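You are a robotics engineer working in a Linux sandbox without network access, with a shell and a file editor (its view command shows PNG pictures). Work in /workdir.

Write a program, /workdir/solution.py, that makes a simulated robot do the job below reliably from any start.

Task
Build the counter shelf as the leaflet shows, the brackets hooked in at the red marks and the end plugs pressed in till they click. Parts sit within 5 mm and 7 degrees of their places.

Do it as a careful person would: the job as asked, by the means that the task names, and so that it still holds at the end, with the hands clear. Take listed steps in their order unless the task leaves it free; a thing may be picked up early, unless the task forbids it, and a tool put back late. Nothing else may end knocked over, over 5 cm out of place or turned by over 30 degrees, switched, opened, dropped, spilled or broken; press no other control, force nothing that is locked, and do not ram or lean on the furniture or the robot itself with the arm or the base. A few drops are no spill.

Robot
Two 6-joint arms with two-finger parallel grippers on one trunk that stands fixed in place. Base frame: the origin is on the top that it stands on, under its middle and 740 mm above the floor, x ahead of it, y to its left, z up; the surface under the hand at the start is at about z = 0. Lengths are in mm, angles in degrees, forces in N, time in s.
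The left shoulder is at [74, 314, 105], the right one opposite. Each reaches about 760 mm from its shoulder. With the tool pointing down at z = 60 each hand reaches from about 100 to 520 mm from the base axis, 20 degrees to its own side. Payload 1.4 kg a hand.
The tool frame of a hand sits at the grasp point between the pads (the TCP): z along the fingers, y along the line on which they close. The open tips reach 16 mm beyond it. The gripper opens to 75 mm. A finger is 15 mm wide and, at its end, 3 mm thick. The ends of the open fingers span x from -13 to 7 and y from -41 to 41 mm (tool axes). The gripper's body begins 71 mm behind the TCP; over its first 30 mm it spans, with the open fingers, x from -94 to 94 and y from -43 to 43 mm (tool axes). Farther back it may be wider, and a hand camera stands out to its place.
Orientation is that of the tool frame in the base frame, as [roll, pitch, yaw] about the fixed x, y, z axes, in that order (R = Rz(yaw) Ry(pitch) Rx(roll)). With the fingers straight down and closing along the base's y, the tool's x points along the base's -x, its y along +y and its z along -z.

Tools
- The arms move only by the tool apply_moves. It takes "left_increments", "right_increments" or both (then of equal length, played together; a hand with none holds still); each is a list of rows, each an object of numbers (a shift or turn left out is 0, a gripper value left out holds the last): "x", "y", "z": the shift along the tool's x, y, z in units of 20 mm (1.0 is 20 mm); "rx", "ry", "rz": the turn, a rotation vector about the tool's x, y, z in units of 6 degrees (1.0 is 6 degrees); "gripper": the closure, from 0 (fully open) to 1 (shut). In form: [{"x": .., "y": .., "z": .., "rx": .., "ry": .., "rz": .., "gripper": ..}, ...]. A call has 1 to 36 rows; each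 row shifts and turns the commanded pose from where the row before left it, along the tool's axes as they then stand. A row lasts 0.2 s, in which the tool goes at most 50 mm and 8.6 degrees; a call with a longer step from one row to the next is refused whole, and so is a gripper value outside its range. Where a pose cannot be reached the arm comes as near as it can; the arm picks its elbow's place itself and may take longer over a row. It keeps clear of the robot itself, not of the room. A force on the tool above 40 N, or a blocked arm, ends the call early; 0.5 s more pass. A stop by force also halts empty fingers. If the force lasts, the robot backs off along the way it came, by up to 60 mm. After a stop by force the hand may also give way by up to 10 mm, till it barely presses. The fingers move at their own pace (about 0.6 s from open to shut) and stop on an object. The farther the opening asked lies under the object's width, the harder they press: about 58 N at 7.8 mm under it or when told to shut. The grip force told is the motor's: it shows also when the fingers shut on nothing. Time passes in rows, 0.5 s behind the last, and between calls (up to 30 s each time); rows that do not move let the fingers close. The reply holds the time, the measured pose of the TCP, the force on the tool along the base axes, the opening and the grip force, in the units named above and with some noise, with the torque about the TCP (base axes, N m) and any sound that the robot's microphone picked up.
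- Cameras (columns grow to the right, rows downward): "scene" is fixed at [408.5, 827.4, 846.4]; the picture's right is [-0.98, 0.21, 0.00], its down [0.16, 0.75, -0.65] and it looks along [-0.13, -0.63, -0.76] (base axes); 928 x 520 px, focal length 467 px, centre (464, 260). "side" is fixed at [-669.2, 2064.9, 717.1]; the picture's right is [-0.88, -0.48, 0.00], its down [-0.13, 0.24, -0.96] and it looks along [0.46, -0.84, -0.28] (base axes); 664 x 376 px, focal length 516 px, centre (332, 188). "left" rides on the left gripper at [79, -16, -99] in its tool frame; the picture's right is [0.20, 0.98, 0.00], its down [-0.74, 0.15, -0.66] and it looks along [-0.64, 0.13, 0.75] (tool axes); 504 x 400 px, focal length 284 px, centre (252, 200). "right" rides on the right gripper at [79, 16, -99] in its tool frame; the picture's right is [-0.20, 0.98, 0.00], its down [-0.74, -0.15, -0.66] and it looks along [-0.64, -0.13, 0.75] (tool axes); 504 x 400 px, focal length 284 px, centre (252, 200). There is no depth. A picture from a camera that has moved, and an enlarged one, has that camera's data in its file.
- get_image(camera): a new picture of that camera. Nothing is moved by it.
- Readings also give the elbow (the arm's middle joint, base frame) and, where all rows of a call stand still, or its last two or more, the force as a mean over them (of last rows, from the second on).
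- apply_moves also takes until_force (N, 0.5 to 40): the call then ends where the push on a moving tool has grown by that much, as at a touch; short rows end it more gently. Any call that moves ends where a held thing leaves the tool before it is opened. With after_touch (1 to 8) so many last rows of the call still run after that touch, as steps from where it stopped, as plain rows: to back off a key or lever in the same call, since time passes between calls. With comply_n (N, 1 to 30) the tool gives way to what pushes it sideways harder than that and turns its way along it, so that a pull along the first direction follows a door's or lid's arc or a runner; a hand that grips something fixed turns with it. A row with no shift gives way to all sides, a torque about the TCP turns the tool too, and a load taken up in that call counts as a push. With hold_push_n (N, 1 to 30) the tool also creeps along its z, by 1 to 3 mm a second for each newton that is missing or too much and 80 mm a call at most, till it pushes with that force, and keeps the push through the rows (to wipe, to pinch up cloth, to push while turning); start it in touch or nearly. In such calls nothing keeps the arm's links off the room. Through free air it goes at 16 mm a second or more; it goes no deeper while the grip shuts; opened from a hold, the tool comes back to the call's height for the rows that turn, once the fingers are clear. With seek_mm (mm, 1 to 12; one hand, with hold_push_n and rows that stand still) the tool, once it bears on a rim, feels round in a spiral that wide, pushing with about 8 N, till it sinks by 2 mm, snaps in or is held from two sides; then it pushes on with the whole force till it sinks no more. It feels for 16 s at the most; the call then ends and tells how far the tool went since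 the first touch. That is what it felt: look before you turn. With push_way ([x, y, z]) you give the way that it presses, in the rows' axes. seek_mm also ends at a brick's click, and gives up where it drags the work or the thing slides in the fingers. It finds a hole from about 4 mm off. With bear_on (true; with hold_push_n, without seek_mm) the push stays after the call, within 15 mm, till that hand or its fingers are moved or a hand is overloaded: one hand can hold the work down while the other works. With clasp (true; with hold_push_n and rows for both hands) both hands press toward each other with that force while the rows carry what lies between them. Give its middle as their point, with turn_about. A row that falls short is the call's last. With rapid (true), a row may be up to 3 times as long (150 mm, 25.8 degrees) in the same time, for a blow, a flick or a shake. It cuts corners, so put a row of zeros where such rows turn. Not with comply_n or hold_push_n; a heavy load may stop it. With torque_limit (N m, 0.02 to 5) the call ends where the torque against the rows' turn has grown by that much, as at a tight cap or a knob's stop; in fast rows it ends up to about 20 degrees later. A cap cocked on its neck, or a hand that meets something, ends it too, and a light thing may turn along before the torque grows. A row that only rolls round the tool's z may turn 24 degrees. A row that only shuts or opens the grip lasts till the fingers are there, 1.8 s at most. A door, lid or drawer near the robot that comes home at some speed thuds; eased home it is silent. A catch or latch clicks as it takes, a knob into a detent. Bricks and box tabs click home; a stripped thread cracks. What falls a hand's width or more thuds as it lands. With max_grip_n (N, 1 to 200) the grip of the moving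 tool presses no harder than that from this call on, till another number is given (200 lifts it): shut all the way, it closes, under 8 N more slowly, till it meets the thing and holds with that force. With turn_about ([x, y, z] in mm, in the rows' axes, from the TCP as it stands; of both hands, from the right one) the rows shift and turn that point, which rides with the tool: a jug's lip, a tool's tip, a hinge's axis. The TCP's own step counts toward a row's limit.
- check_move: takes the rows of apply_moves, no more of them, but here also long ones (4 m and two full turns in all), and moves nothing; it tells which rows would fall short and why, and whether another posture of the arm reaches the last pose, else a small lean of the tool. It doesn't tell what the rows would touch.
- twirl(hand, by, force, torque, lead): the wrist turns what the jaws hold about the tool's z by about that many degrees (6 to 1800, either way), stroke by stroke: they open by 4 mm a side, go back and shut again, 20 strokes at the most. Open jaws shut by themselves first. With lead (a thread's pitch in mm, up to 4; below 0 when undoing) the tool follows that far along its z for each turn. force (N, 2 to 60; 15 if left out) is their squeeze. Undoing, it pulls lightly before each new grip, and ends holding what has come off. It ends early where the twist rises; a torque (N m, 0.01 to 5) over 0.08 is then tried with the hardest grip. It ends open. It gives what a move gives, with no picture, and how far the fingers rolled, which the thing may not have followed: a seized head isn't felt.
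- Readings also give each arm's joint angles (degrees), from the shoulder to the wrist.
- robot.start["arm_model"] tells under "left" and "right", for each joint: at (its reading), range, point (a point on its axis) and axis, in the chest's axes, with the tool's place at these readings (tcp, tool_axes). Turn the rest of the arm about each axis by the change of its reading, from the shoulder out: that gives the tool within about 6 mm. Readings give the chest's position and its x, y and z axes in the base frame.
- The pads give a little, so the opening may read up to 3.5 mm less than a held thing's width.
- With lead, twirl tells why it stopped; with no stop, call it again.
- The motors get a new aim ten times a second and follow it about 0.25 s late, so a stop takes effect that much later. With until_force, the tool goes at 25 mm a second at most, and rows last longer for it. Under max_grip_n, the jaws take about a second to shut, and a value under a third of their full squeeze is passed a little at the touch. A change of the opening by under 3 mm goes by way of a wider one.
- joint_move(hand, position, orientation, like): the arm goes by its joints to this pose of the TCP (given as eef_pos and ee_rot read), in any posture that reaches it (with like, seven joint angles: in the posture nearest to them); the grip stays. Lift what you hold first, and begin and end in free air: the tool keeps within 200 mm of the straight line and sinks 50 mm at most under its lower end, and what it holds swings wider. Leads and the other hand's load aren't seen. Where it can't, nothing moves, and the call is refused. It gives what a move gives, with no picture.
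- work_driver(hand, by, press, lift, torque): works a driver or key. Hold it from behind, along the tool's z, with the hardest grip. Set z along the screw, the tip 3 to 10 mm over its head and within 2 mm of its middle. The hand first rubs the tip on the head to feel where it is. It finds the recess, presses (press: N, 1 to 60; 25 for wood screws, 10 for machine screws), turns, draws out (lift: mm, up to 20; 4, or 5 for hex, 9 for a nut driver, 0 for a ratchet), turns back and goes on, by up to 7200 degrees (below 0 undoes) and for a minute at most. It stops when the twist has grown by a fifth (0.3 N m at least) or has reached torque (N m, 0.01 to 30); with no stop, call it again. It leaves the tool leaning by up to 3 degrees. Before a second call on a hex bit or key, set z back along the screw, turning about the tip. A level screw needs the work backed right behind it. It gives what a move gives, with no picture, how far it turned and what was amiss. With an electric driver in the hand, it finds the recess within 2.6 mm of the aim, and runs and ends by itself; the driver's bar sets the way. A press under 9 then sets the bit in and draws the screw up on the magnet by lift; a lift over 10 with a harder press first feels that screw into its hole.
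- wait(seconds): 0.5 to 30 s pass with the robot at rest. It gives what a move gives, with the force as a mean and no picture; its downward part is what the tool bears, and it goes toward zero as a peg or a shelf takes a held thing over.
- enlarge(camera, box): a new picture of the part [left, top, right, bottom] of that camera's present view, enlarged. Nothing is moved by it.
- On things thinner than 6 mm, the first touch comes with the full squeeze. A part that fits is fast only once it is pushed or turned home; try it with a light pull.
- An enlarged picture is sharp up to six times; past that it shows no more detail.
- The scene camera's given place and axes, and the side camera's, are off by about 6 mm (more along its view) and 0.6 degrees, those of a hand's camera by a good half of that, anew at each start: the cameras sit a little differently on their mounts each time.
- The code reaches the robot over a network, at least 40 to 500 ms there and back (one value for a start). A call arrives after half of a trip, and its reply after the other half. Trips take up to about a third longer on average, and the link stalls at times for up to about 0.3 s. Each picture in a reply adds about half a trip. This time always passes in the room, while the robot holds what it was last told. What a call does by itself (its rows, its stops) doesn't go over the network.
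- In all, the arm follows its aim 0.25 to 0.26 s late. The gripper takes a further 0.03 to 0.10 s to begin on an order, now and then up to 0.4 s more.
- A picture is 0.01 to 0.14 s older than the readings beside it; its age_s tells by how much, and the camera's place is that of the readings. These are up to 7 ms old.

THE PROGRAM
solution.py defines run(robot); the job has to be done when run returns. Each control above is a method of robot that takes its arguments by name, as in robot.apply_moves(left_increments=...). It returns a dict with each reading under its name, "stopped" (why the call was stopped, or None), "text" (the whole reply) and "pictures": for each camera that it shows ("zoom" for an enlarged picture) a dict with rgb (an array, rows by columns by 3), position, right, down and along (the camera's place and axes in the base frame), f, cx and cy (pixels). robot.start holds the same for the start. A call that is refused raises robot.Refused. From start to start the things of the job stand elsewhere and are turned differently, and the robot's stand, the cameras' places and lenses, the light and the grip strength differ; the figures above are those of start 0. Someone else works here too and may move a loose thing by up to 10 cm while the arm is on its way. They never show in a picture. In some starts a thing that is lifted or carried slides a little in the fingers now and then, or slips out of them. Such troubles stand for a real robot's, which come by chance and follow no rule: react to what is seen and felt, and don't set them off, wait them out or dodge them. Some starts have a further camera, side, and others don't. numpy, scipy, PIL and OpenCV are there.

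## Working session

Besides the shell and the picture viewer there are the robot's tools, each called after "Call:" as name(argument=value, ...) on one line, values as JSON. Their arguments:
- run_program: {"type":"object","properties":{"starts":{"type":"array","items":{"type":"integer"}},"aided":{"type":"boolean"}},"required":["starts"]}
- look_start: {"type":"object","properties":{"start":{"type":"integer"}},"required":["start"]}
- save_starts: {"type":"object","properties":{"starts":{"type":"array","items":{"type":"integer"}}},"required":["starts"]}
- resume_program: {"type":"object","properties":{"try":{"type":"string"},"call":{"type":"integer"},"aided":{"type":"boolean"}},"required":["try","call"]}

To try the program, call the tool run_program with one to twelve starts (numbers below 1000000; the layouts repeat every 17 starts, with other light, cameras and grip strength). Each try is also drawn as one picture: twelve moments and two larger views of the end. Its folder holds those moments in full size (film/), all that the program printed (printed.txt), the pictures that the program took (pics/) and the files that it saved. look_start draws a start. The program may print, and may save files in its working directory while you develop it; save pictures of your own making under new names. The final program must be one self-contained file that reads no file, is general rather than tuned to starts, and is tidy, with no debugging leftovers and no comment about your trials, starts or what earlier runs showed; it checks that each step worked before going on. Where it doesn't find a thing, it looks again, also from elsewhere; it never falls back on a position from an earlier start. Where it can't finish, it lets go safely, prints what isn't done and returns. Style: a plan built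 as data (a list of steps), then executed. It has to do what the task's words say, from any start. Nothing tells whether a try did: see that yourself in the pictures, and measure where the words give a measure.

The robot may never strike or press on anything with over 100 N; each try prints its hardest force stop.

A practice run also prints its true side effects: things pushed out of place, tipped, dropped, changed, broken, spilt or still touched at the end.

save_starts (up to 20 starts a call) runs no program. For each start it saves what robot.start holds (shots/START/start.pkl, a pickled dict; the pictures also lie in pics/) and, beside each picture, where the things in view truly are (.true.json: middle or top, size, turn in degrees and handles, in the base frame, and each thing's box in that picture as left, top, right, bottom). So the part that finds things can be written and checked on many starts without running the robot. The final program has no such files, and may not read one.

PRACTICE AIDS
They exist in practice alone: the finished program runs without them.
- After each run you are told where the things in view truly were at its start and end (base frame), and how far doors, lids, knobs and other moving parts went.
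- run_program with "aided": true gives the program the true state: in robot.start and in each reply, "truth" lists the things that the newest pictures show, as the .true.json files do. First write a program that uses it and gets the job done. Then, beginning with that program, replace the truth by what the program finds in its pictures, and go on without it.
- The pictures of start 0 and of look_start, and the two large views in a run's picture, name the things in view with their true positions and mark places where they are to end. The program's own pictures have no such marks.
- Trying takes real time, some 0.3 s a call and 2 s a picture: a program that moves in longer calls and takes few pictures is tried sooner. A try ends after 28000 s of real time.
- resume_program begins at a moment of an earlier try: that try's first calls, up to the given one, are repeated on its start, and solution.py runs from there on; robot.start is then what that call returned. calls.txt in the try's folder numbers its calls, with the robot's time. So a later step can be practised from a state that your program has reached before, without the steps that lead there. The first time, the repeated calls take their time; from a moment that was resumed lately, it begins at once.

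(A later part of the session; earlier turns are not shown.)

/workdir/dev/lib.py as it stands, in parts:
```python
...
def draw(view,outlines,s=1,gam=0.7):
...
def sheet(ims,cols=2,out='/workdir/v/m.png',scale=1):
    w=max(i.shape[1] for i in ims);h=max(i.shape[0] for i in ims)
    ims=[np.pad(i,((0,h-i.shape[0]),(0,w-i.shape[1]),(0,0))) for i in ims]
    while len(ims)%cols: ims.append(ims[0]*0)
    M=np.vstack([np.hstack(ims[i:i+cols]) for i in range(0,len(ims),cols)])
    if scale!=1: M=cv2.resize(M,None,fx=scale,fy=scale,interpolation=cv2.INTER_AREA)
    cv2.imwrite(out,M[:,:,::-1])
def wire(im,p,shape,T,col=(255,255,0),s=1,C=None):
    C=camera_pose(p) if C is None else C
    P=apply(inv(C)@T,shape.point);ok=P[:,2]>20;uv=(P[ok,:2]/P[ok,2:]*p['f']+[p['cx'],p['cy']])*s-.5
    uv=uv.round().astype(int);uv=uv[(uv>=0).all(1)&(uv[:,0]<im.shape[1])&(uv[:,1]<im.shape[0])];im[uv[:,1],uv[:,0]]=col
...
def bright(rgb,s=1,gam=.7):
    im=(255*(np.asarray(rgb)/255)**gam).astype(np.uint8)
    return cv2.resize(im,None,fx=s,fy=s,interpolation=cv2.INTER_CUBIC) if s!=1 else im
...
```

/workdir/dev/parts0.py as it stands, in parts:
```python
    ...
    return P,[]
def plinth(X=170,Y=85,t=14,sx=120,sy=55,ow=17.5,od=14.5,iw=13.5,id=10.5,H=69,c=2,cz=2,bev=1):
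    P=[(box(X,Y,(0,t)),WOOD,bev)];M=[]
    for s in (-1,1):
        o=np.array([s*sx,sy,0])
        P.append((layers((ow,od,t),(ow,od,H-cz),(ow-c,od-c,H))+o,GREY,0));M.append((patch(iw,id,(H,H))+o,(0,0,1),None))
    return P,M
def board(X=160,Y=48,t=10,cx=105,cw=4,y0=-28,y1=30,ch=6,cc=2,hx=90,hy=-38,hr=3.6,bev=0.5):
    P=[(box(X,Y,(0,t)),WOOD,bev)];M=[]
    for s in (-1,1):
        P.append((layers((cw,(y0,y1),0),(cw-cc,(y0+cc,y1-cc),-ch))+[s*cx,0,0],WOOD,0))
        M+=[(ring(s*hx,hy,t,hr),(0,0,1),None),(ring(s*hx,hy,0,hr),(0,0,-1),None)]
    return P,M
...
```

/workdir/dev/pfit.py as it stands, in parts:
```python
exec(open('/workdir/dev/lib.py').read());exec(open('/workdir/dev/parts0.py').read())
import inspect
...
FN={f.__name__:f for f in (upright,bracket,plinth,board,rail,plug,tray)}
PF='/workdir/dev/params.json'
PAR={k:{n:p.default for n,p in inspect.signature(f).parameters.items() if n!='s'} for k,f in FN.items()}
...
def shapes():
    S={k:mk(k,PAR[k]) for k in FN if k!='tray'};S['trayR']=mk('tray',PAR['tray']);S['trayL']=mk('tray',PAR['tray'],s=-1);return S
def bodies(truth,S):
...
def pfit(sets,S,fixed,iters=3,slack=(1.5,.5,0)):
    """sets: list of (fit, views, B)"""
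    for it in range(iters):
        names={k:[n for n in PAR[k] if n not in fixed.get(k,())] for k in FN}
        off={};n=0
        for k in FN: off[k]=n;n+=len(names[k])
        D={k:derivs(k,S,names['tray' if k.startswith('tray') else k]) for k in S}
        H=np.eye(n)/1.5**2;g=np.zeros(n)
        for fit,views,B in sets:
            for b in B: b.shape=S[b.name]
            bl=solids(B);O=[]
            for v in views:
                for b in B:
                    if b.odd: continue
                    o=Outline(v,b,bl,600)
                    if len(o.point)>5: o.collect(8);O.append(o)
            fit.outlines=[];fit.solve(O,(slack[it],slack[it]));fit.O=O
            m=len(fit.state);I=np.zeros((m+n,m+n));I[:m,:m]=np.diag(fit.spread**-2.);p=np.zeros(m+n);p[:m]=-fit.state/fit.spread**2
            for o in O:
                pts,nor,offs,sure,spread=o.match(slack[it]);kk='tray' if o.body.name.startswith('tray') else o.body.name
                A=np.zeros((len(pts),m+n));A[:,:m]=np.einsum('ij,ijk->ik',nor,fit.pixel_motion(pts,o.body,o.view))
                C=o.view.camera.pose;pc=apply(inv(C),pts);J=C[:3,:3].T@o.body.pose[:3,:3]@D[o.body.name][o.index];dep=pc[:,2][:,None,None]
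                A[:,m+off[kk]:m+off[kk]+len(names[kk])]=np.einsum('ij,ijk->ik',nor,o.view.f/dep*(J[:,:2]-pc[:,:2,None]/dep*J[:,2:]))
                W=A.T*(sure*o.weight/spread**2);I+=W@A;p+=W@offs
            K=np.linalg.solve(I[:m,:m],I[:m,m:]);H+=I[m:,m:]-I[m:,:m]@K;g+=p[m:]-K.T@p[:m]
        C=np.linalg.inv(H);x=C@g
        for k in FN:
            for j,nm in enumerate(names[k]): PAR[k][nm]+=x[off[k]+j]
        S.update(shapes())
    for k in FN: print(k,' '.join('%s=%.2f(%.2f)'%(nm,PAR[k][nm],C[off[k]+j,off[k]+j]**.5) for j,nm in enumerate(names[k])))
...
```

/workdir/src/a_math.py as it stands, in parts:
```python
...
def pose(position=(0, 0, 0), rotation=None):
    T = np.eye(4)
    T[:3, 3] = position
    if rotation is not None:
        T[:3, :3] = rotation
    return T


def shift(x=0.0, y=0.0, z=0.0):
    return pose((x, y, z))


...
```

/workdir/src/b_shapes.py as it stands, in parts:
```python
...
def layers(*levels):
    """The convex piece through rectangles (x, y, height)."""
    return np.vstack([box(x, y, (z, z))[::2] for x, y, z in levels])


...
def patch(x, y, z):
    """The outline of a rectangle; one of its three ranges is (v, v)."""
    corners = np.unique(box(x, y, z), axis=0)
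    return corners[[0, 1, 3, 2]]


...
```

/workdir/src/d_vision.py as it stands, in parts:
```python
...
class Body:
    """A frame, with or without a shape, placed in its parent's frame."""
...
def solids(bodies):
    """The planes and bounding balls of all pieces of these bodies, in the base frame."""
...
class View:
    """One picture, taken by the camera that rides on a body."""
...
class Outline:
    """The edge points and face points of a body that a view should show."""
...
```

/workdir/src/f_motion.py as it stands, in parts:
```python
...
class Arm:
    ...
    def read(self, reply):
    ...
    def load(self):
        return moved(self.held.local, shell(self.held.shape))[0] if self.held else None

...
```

View /workdir/v/m.png

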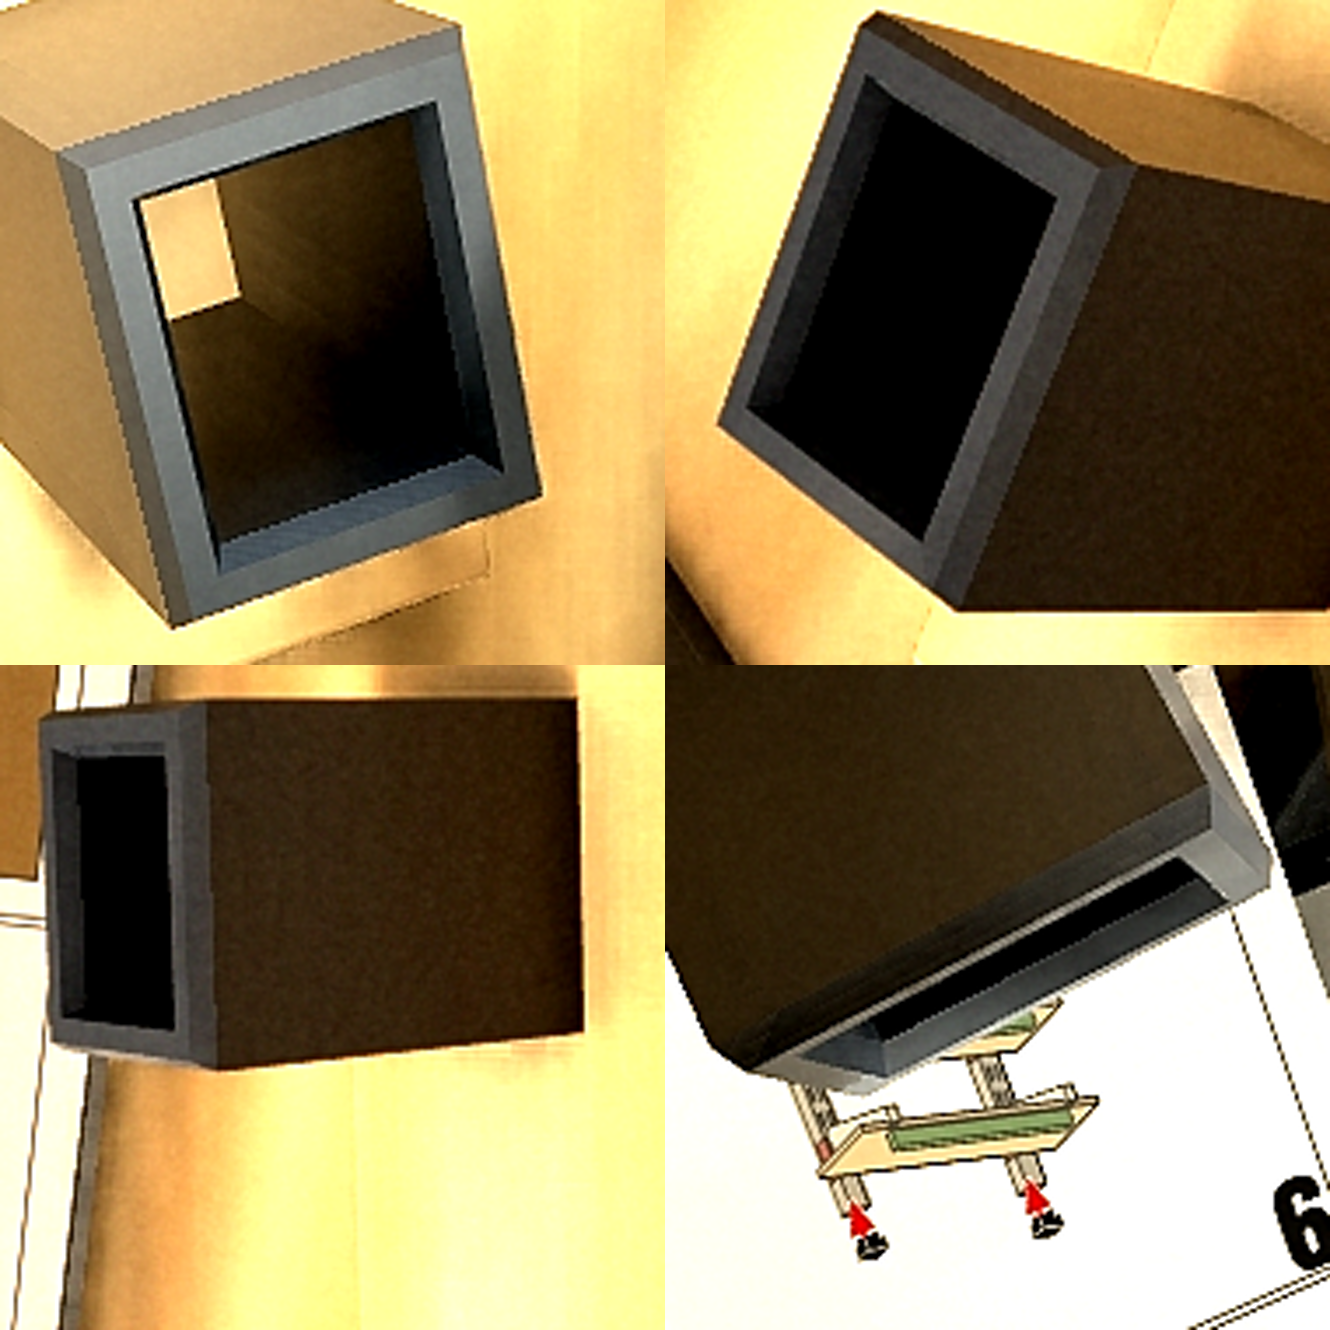

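```bash
cd /workdir && python3 - <<'E'
import re,json
s=open('dev/parts0.py').read()
a=s.index('def plinth(');b=s.index('def board(')
s=s[:a]+'''def walls(levels):
    """levels: (z, outer x, outer y, inner x, inner y) -> 4 mitred convex pieces"""
    out=[]
    for s in (-1,1):
        out.append(np.array([(s*x,k*y,z) for z,a,b,c,d in levels for x,y in ((a,b),(c,d)) for k in (-1,1)],float))
        out.append(np.array([(k*x,s*y,z) for z,a,b,c,d in levels for x,y in ((a,b),(c,d)) for k in (-1,1)],float))
    return out
def plinth(X=170,Y=85,t=16,sx=120,sy=55,ow=18,od=15,iw=15.5,id=12.5,H=69,c=.3,cz=4,ci=2,bev=1):
    P=[(box(X,Y,(0,t)),WOOD,bev)];M=[]
    for s in (-1,1):
        o=np.array([s*sx,sy,0])
        P+=[(w+o,GREY,0) for w in walls([(t,ow,od,iw-ci,id-ci),(H-cz,ow,od,iw-ci,id-ci)])]
        P+=[(w+o,GREY,0) for w in walls([(H-cz,ow,od,iw-ci,id-ci),(H,ow+c,od+c,iw,id)])]
    return P,M
'''+s[b:]
open('dev/parts0.py','w').write(s)
p=json.load(open('dev/params.json'));p['plinth']={};json.dump(p,open('dev/params.json','w'))
E
cat > dev/pfit2.py <<'E'
exec(open('/workdir/dev/pfit.py').read().split("if __name__")[0])
def pic(e): return {**e['pic'],'rgb':cv2.imdecode(e['pic']['rgb'],1)}
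def hand_sets(n,S,want,most=99):
    log=pickle.load(open(f'/workdir/runs/015_start{n}/log.pkl','rb'));cal=pickle.load(open(f'/tmp/cal{n}.pkl','rb'))[0]
    truth=json.load(open(f'/workdir/shots/truth{n}.json'));sets=[]
    for i,e in enumerate(log):
        if e['cam']=='scene' or not e['zoom']: continue
        k=0 if e['cam']=='left' else 1
        o=[o for o in cal if o['k']==k and np.allclose(o['reading'],e['reading'][k]) and o['sup']>.55]
        if not o: continue
        B=bodies(truth,S);hand=Body('hand',PALM,o[0]['hand']);cam=Body('cam',None,o[0]['cam'],hand)
        F=[Body('f',FINGERS[s],shift(y=s*e['gap'][k]/2),hand) for s in (-1,1)]
        vs=[View(pic(log[i-1]),cam),View(pic(e),cam)]
        bl=solids(B+F)
        if not any(len(Outline(vs[1],b,bl).point)>40 for b in B if b.name in want): continue
        for v in vs: v.distance=None;v.colour=v.colour.astype(np.float16);v.rgb=v.rgb.astype(np.uint8)
        B=[b for b in B if len(Outline(vs[0],b,bl).point)>0]
        fit=Fit({hand:(3,1),**{b:(.5,.4) for b in B}},{hand:hand.pose[:3,3]});fit.extra=F;fit.tag=f'{n}:{i}'
        sets.append((fit,vs,B))
        if len(sets)>=most: break
    return sets
if __name__=='__main__':
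    S=shapes();want=sys.argv[1].split(',');t=time.time()
    sets=sum((hand_sets(n,S,want,int(sys.argv[2])) for n in (2,16,14,7)),[]);print(len(sets),time.time()-t)
    fixed=dict(upright=('L','rb','pitch'),bracket=('pitch',),plinth=('X','bev'),board=('X','bev'),rail=('X','bev'),plug=('bev',),tray=('X','Y'))
    for k in FN:
        if not any(w.startswith(k) for w in want): fixed[k]=tuple(PAR[k])
    pfit(sets,S,fixed,5,eval(sys.argv[3]))
    json.dump(PAR,open(PF,'w'))
    ims=[draw(v,f.O) for f,V,B in sets for v in V];pickle.dump(ims,open('/tmp/ims.pkl','wb'));print(len(ims),time.time()-t)
E
sed -i 's/bl=solids(B);O=\[\]/bl=solids(B+getattr(fit,"extra",[]));O=[]/; s/o.collect(8)/o.collect(max(8,int(3*slack[it])))/' dev/pfit.py
ls /tmp/cal*.pkl; cp dev/params.json dev/params1.json; OMP_NUM_THREADS=1 python3 dev/pfit2.py plinth,plug 10 "(4,2.5,1.5,.7,0)"
```

```text
/tmp/cal14.pkl
/tmp/cal16.pkl
/tmp/cal2.pkl
/tmp/cal7.pkl
40 14.012677669525146
upright 
bracket 
plinth Y=84.68(0.05) t=17.18(0.10) sx=120.19(0.04) sy=55.00(0.05) ow=18.53(0.02) od=15.27(0.02) iw=15.95(0.05) id=12.86(0.04) H=68.65(0.10) c=-1.33(0.03) cz=2.10(0.04) ci=1.32(0.05)
board 
rail 
plug X=12.73(0.09) Y=9.70(0.07) H=14.21(0.23) sw=9.07(0.15) sd=6.38(0.21) L=9.08(0.50) c=0.81(0.86) cz=0.97(0.49)
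tray 
80 44.8816614151001
```

```bash
cd /workdir && python3 - <<'E'
exec(open('/workdir/dev/lib.py').read())
ims=pickle.load(open('/tmp/ims.pkl','rb'))
sheet(ims[1:40:2][:12],4)
E
```

```text
(no output)
```

View /workdir/v/m.png

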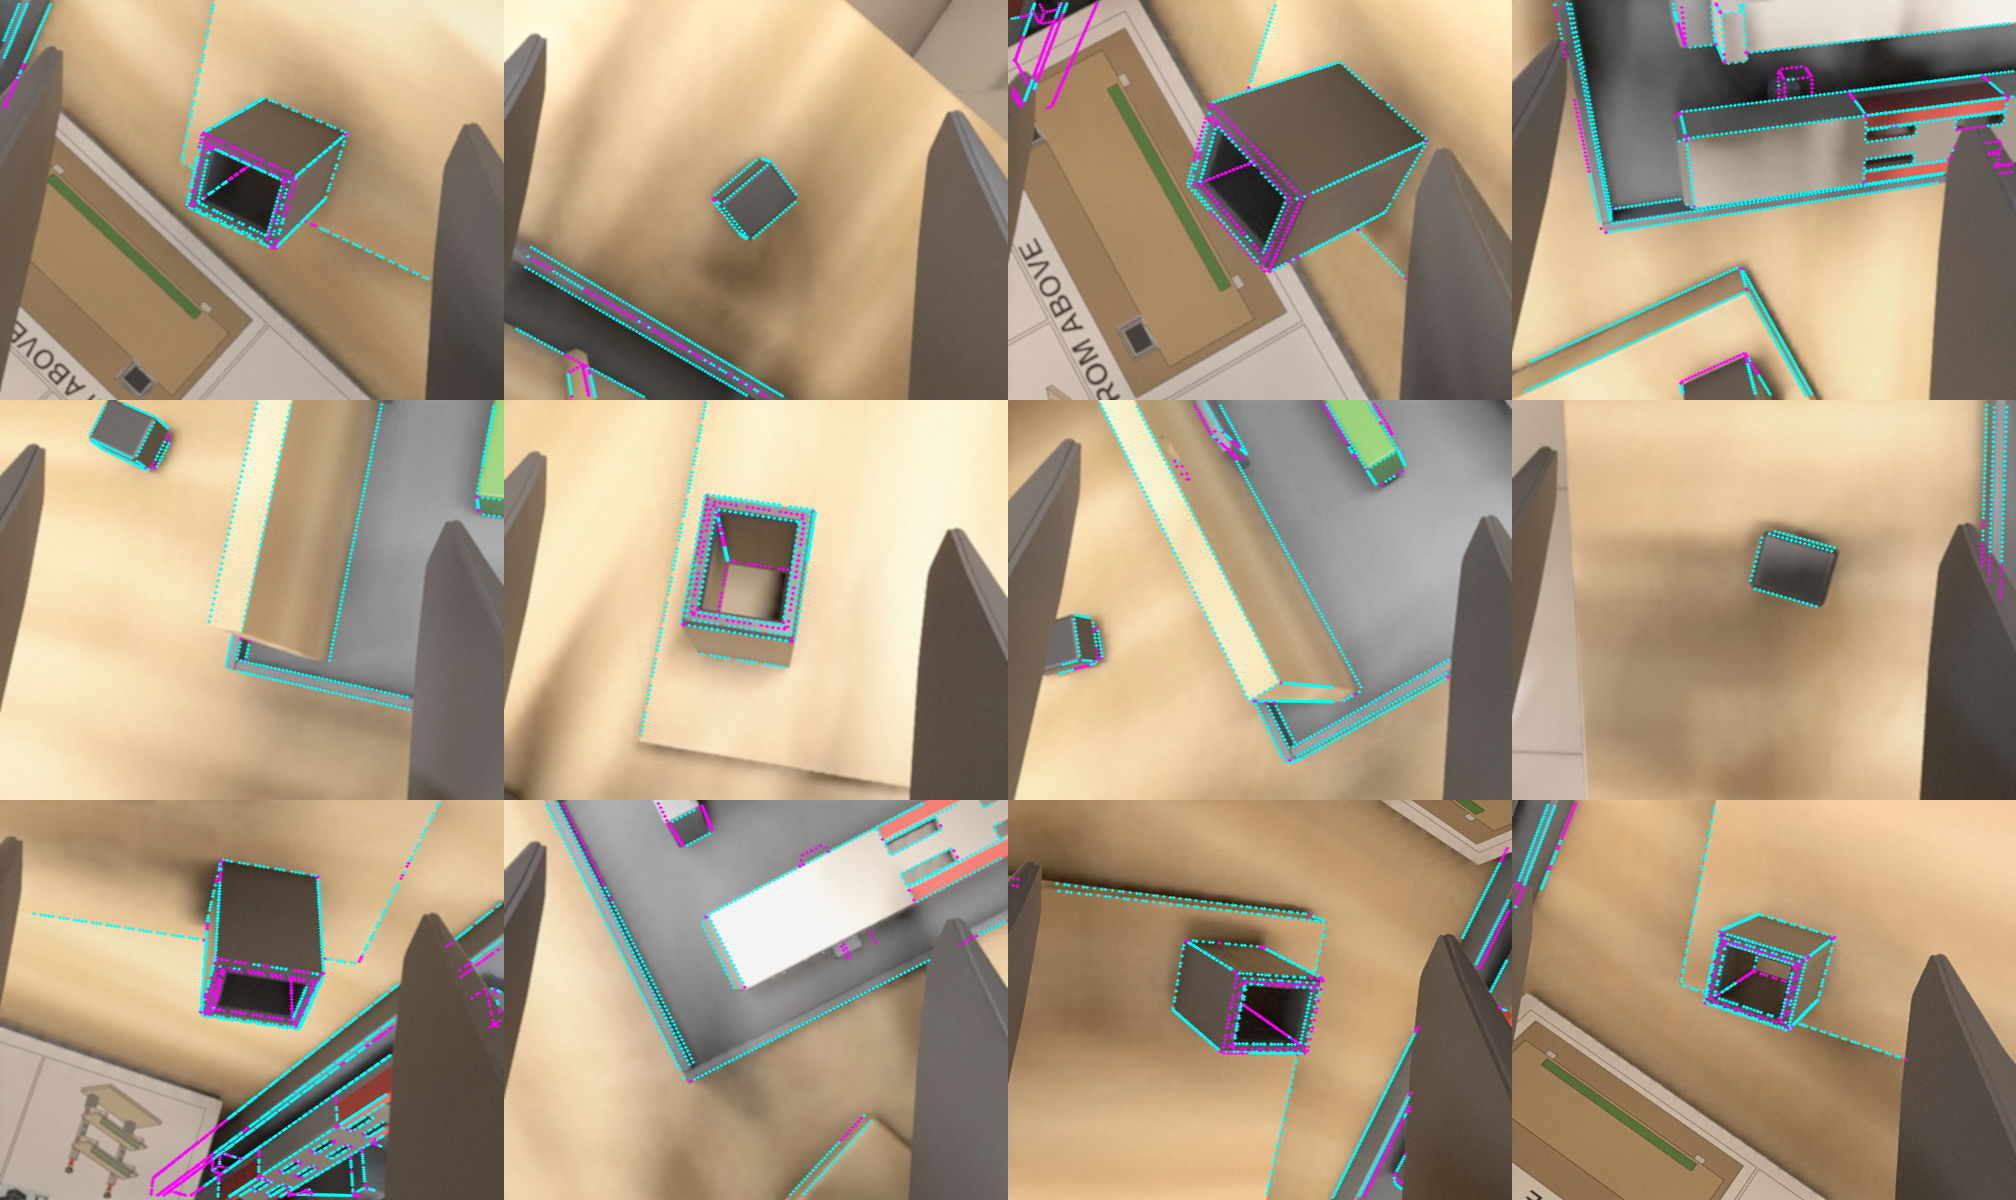

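```bash
cd /workdir && cat > dev/t1.py <<'E'
exec(open('/workdir/dev/lib.py').read())
from scipy.optimize import least_squares
L={n:pickle.load(open(f'/workdir/runs/015_start{n}/log.pkl','rb')) for n in (2,16)}
# corners in crops; model points
def px(u,v,o): return np.array([(u+.5)/3.5+o[0],(v+.5)/3.5+o[1]])
obs={ (2,122):((200,70),[('top',(-1,-1),(91,168)),('top',(-1,1),(462,55)),('top',(1,1),(542,495)),('top',(1,-1),(190,620)),
 ('in',(-1,-1),(133,200)),('in',(-1,1),(437,102)),('in',(1,1),(503,472)),('in',(1,-1),(219,572)),('band',(-1,-1),(58,152)),('band',(-1,1),(460,27)),('band',(1,-1),(172,628)),('ch',(1,1),(473,455)),('floor',(1,1),(241,297)),
 ('foot',(-1,-1),((204/1.2-200)*3.5,(99/1.2-70)*3.5)),('foot',(-1,1),((316/1.2-200)*3.5,(65/1.2-70)*3.5)),('foot',(1,-1),((241/1.2-200)*3.5,(241/1.2-70)*3.5))]),
 (16,77):((125,20),[('top',(-1,-1),(1098-665,168)),('top',(-1,1),(860-665,25)),('top',(1,1),(718-665,424)),('top',(1,-1),(930-665,588)),('in',(-1,-1),(1057-665,199)),('in',(-1,1),(866-665,75)),('in',(1,1),(749-665,406)),('in',(1,-1),(921-665,540)),
 ('band',(-1,-1),(1133-665,163)),('band',(-1,1),(878-665,12)),('band',(1,-1),(958-665,610)),('foot',(-1,-1),(((1039-605)/1.2-125)*3.5,(105/1.2-20)*3.5)),('foot',(1,-1),(((981-605)/1.2-125)*3.5,(232/1.2-20)*3.5))])}
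def model(k,s,p):
    ow,od,t,c,cz,iw,id,ci,cd=p
    return {'top':(s[0]*(ow+c),s[1]*(od+c),69),'in':(s[0]*iw,s[1]*id,69),'band':(s[0]*ow,s[1]*od,69-cz),'ch':(s[0]*(iw-ci),s[1]*(id-ci),69-cd),'floor':(s[0]*(iw-ci),s[1]*(id-ci),t),'foot':(s[0]*ow,s[1]*od,t)}[k]
def res(p,show=False):
    r=[]
    for key,(o,pts) in obs.items():
        P=L[key[0]][key[1]]['pic'];K=np.array([[P['f'],0,P['cx']],[0,P['f'],P['cy']],[0,0,1.]])
        best=None
        for m in (1,-1):
            X=np.array([model(k,(s[0],m*s[1]),p) for k,s,_ in pts],float);U=np.array([px(*u,o) for _,_,u in pts])
            ok,rv,tv=cv2.solvePnP(X,U,K,None,flags=cv2.SOLVEPNP_SQPNP);rv,tv=cv2.solvePnPRefineLM(X,U,K,None,rv,tv)
            e=(cv2.projectPoints(X,rv,tv,K,None)[0][:,0]-U).ravel()
            if best is None or e@e<best@best: best=e
        r.append(best)
    return np.r_[np.concatenate(r),(p[0]-18.4)*100]
s=least_squares(res,[18.4,15.4,17,0,4,15.5,12.5,2,4],diff_step=1e-3);print(s.x,s.fun)
E
python3 dev/t1.py
```

```text
[18.4  15.17 20.01 -1.25  2.35 14.13 11.42  1.68  1.  ] [-0.8   0.29  0.05 -0.99 -0.38  0.73  1.59  0.28 -0.12  0.18  0.08  0.48  0.28 -0.15 -0.07  0.12 -0.52 -0.52  0.13 -0.79  0.08  0.67  0.19 -0.28 -0.37  0.59  0.01  1.49
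  0.94  1.7  -1.13 -3.84 -0.89  0.3   0.07  0.39  0.82 -0.05 -0.13  0.71  0.01 -1.33  0.16  0.09  0.3  -0.46  0.57 -0.11  0.49  0.24  0.05 -0.46 -0.54  0.81 -0.29 -0.7
 -0.66  0.59  0.  ]
```

```bash
cd /workdir && python3 - <<'E'
import json
s=open('dev/parts0.py').read()
a=s.index('def walls(');b=s.index('def board(')
s=s[:a]+'''def plinth(X=170,Y=85,t=17,sx=120,sy=55,ow=18.5,od=15.35,iw=14.3,id=11.4,H=69,c=1.3,cz=2.4,bev=1):
    P=[(box(X,Y,(0,t)),WOOD,bev)];M=[]
    for s in (-1,1):
        o=np.array([s*sx,sy,0])
        P.append((layers((ow,od,t),(ow,od,H-cz),(ow-c,od-c,H))+o,GREY,0));M.append((patch(iw,id,(H,H))+o,(0,0,1),None))
    return P,M
'''+s[b:]
open('dev/parts0.py','w').write(s)
p=json.load(open('dev/params.json'));p['plinth']={};json.dump(p,open('dev/params.json','w'))
E
OMP_NUM_THREADS=1 python3 dev/pfit2.py plinth,plug 10 "(1.5,1,.7,.3,0)" & 
sleep 1; cp dev/pfit2.py /tmp/p3.py; sed -i "s#json.dump(PAR,open(PF,'w'))#json.dump(PAR,open('/tmp/ptray.json','w'))#; s#/tmp/ims.pkl#/tmp/ims2.pkl#" /tmp/p3.py; OMP_NUM_THREADS=1 python3 /tmp/p3.py trayL,trayR 10 "(5,3,2,1,0)"; wait
python3 - <<'E'
exec(open('/workdir/dev/lib.py').read())
ims=pickle.load(open('/tmp/ims2.pkl','rb'))
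sheet([ims[i] for i in (3,5,7,9,11,13,15,17,23,25,27,29)],4)
E
```

```text
40 12.919078588485718
upright 
bracket 
plinth Y=84.81(0.05) t=17.05(0.10) sx=120.22(0.05) sy=55.11(0.05) ow=18.51(0.02) od=15.33(0.02) iw=14.43(0.04) id=11.45(0.04) H=68.26(0.10) c=1.08(0.03) cz=2.53(0.05)
board 
rail 
plug X=12.71(0.09) Y=9.67(0.08) H=14.56(0.24) sw=8.99(0.16) sd=6.52(0.21) L=8.54(0.50) c=0.24(0.86) cz=0.55(0.48)
tray 
80 33.19459795951843
40 6.699286460876465
upright 
bracket 
plinth 
board 
rail 
plug 
tray fl=7.03(0.08) rim=14.50(0.07) rt=2.43(0.03) bx=25.36(0.04) p0=-136.05(0.06) pl=12.09(0.09) pw=9.07(0.04) pz=40.89(0.12) f0=-52.89(0.09) flen=30.02(0.11) fi=6.97(0.06) fo=10.91(0.05) fz=26.99(0.12) rx=24.62(0.06) r0=-80.15(0.20) r1=119.96(0.14) ri=3.62(0.05) ro=7.20(0.04) rz=16.75(0.13) ux=78.39(0.08) u0=97.25(0.17) uw=2.08(0.17) ul=17.00(0.09) uz=16.55(0.39) b0=68.92(0.07) b1=72.41(0.10) b2=83.20(0.16) b3=87.50(0.30) bl=60.18(0.08) bz=30.12(0.12)
80 85.50013494491577
```

View /workdir/v/m.png

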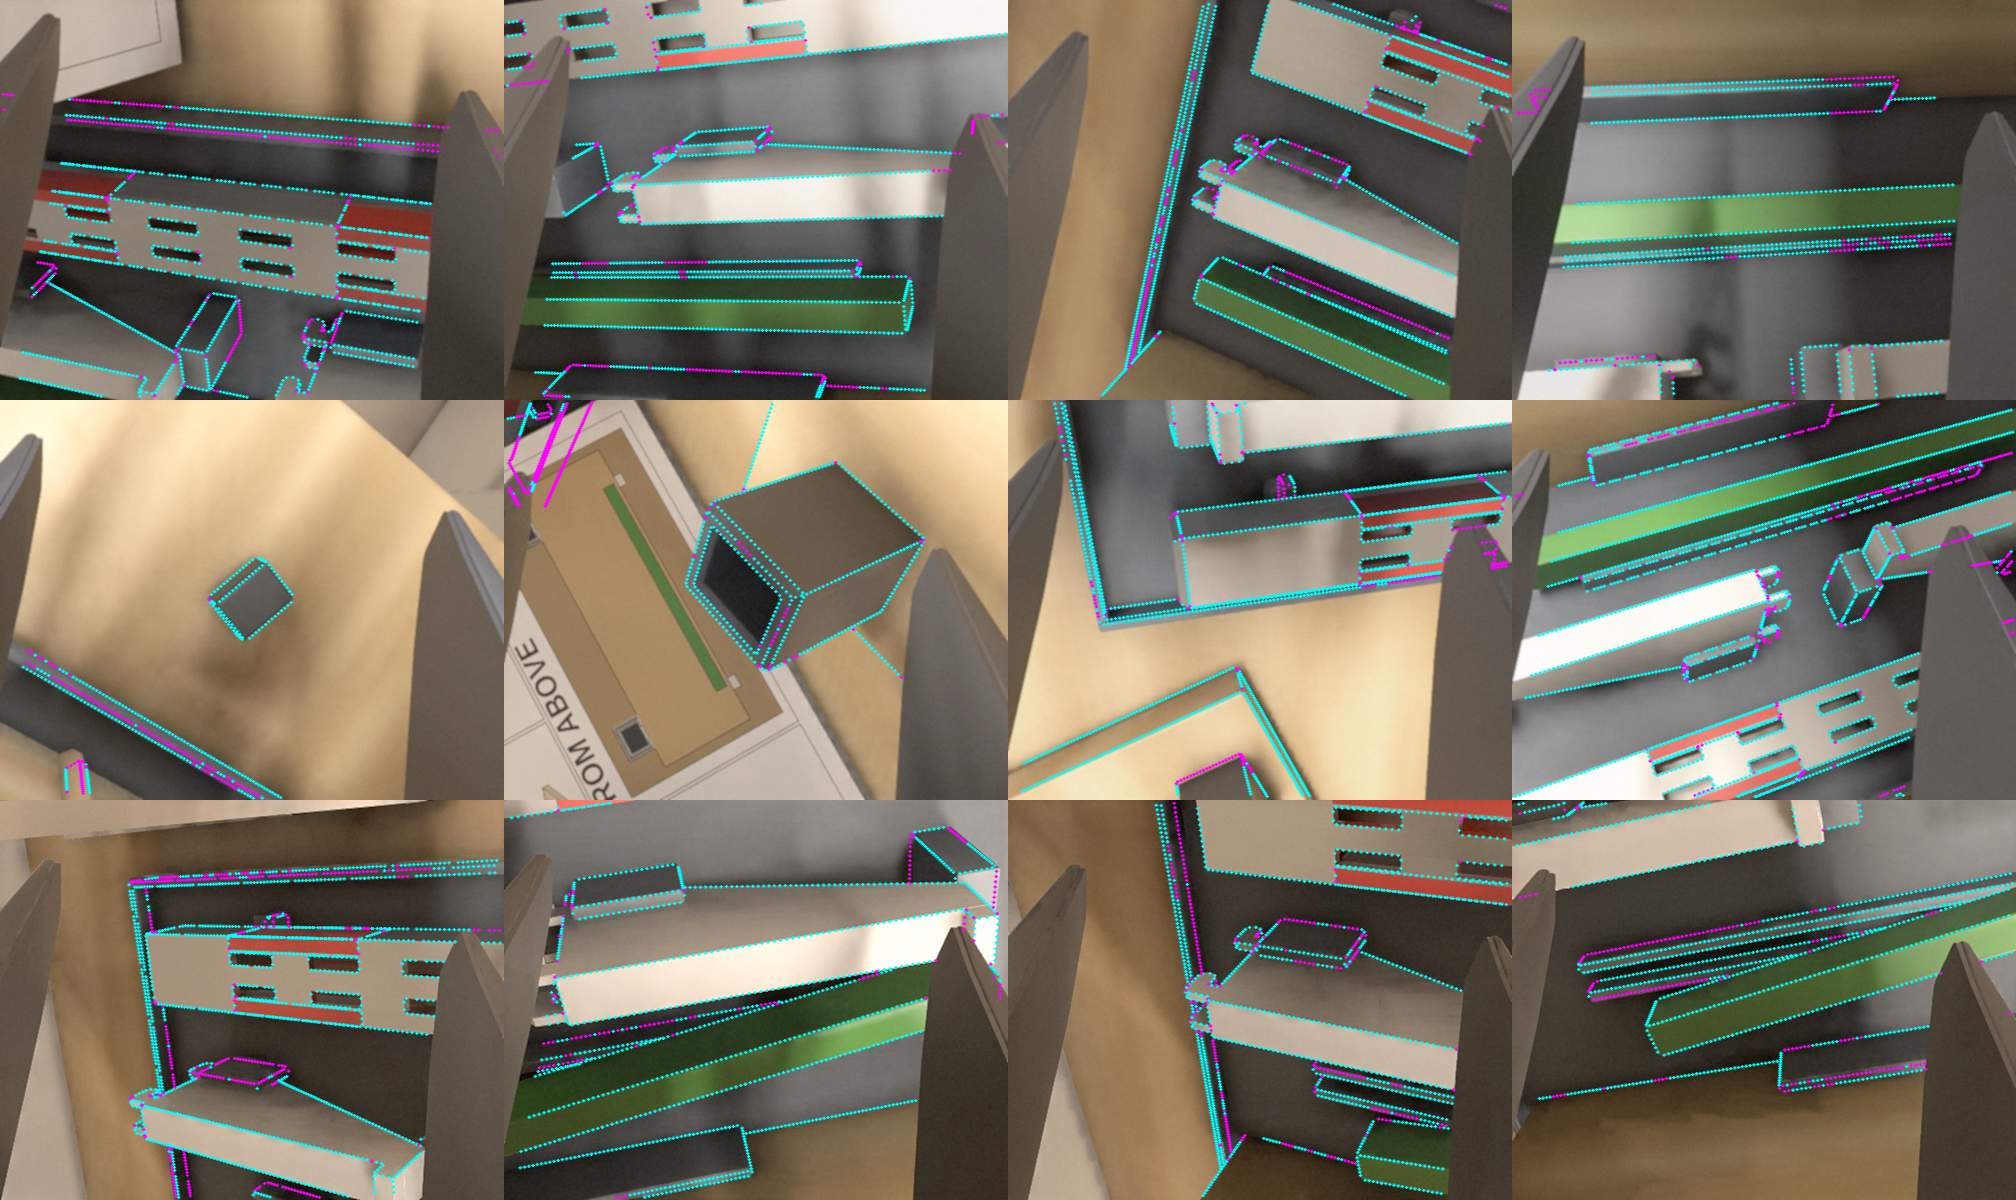

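```bash
cd /workdir && python3 - <<'E'
import json
p=json.load(open('dev/params.json'));p['tray']=dict(X=110,Y=170,fl=8,rim=15,rt=3,bx=25,p0=-136,pl=12,pw=9,pz=41,f0=-53,flen=30,fi=7.2,fo=11,fz=28,rx=25,r0=-80,r1=120,ri=3.6,ro=7.4,rz=18,ux=78,u0=100,uw=5,ul=17,uz=18,b0=69,b1=72.5,b2=83.5,b3=87.5,bl=60,bz=30)
p['board'].update(hx=85,t=10,cw=4);p['rail'].update(px=85,pr=3.2,pl=8,pc=4.5,pt=1.5)
json.dump(p,open('dev/params.json','w'))
E
OMP_NUM_THREADS=1 python3 dev/pfit2.py board,rail 12 "(4,3,2,1,0)"
python3 - <<'E'
exec(open('/workdir/dev/lib.py').read())
ims=pickle.load(open('/tmp/ims.pkl','rb'))
sheet([cv2.putText(im.copy(),str(i),(5,40),0,1.5,(255,0,0),3) for i,im in enumerate(ims)],10,scale=.4)
E
```

```text
48 9.685292482376099
upright 
bracket 
plinth 
board Y=48.01(0.07) t=9.42(0.04) cx=106.23(0.27) cw=4.61(0.28) y0=-23.18(0.40) y1=39.55(0.85) ch=6.45(0.16) cc=3.61(0.40) hx=84.88(0.12) hy=-38.33(0.10) hr=4.27(0.05)
rail Y=6.09(0.02) H=20.12(0.08) px=85.00(1.50) pr=3.20(1.50) pl=8.00(1.50) pc=4.50(1.50) pt=1.50(1.50)
plug 
tray 
96 33.165870904922485
```

View /workdir/v/m.png

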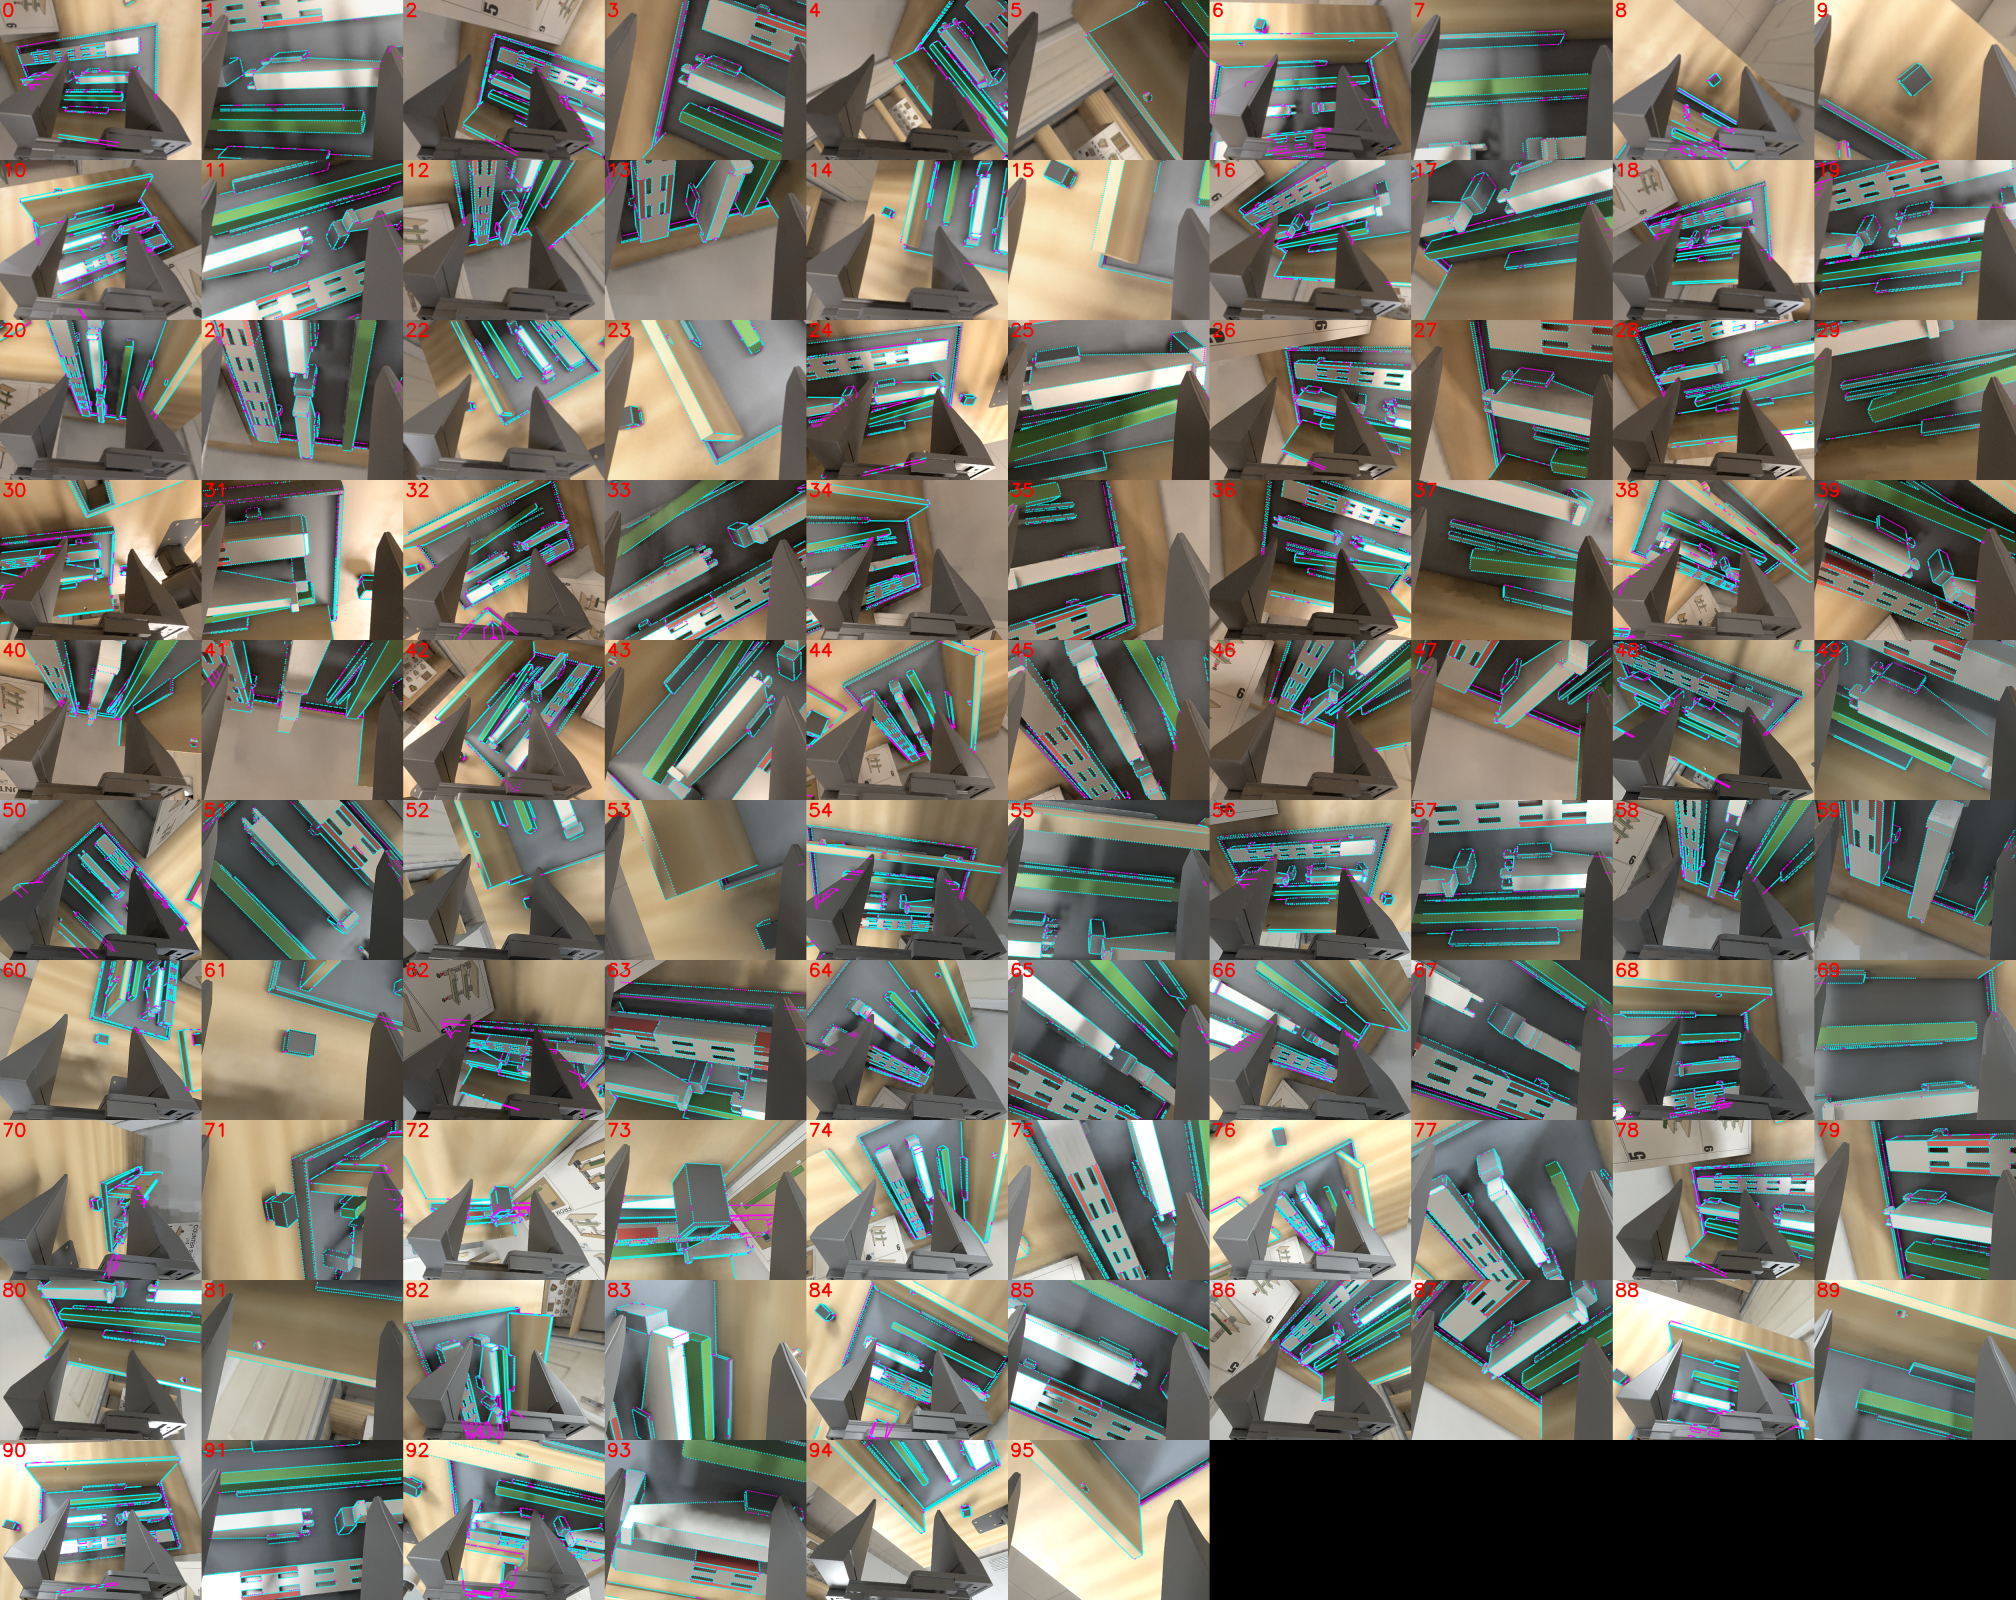

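```bash
cd /workdir && cat > dev/t1.py <<'E'
exec(open('/workdir/dev/lib.py').read())
def pic(e): return {**e['pic'],'rgb':cv2.imdecode(e['pic']['rgb'],1)}
ims=[]
for n,i in ((2,26),(14,103)):
    L=pickle.load(open(f'/workdir/runs/015_start{n}/log.pkl','rb'))
    while L[i]['zoom']: i-=1
    e=L[i];p=pic(e);k=0 if e['cam']=='left' else 1
    im=bright(p['rgb'],2,.55);ims.append(im.copy())
    for s in (-1,1): wire(im,p,FINGERS[s],e['reading'][k]@shift(y=s*e['gap'][k]/2),s=2)
    wire(im,p,PALM,e['reading'][k],s=2,col=(0,255,0))
    ims.append(im)
sheet(ims,2)
E
python3 dev/t1.py
```

```text
(no output)
```

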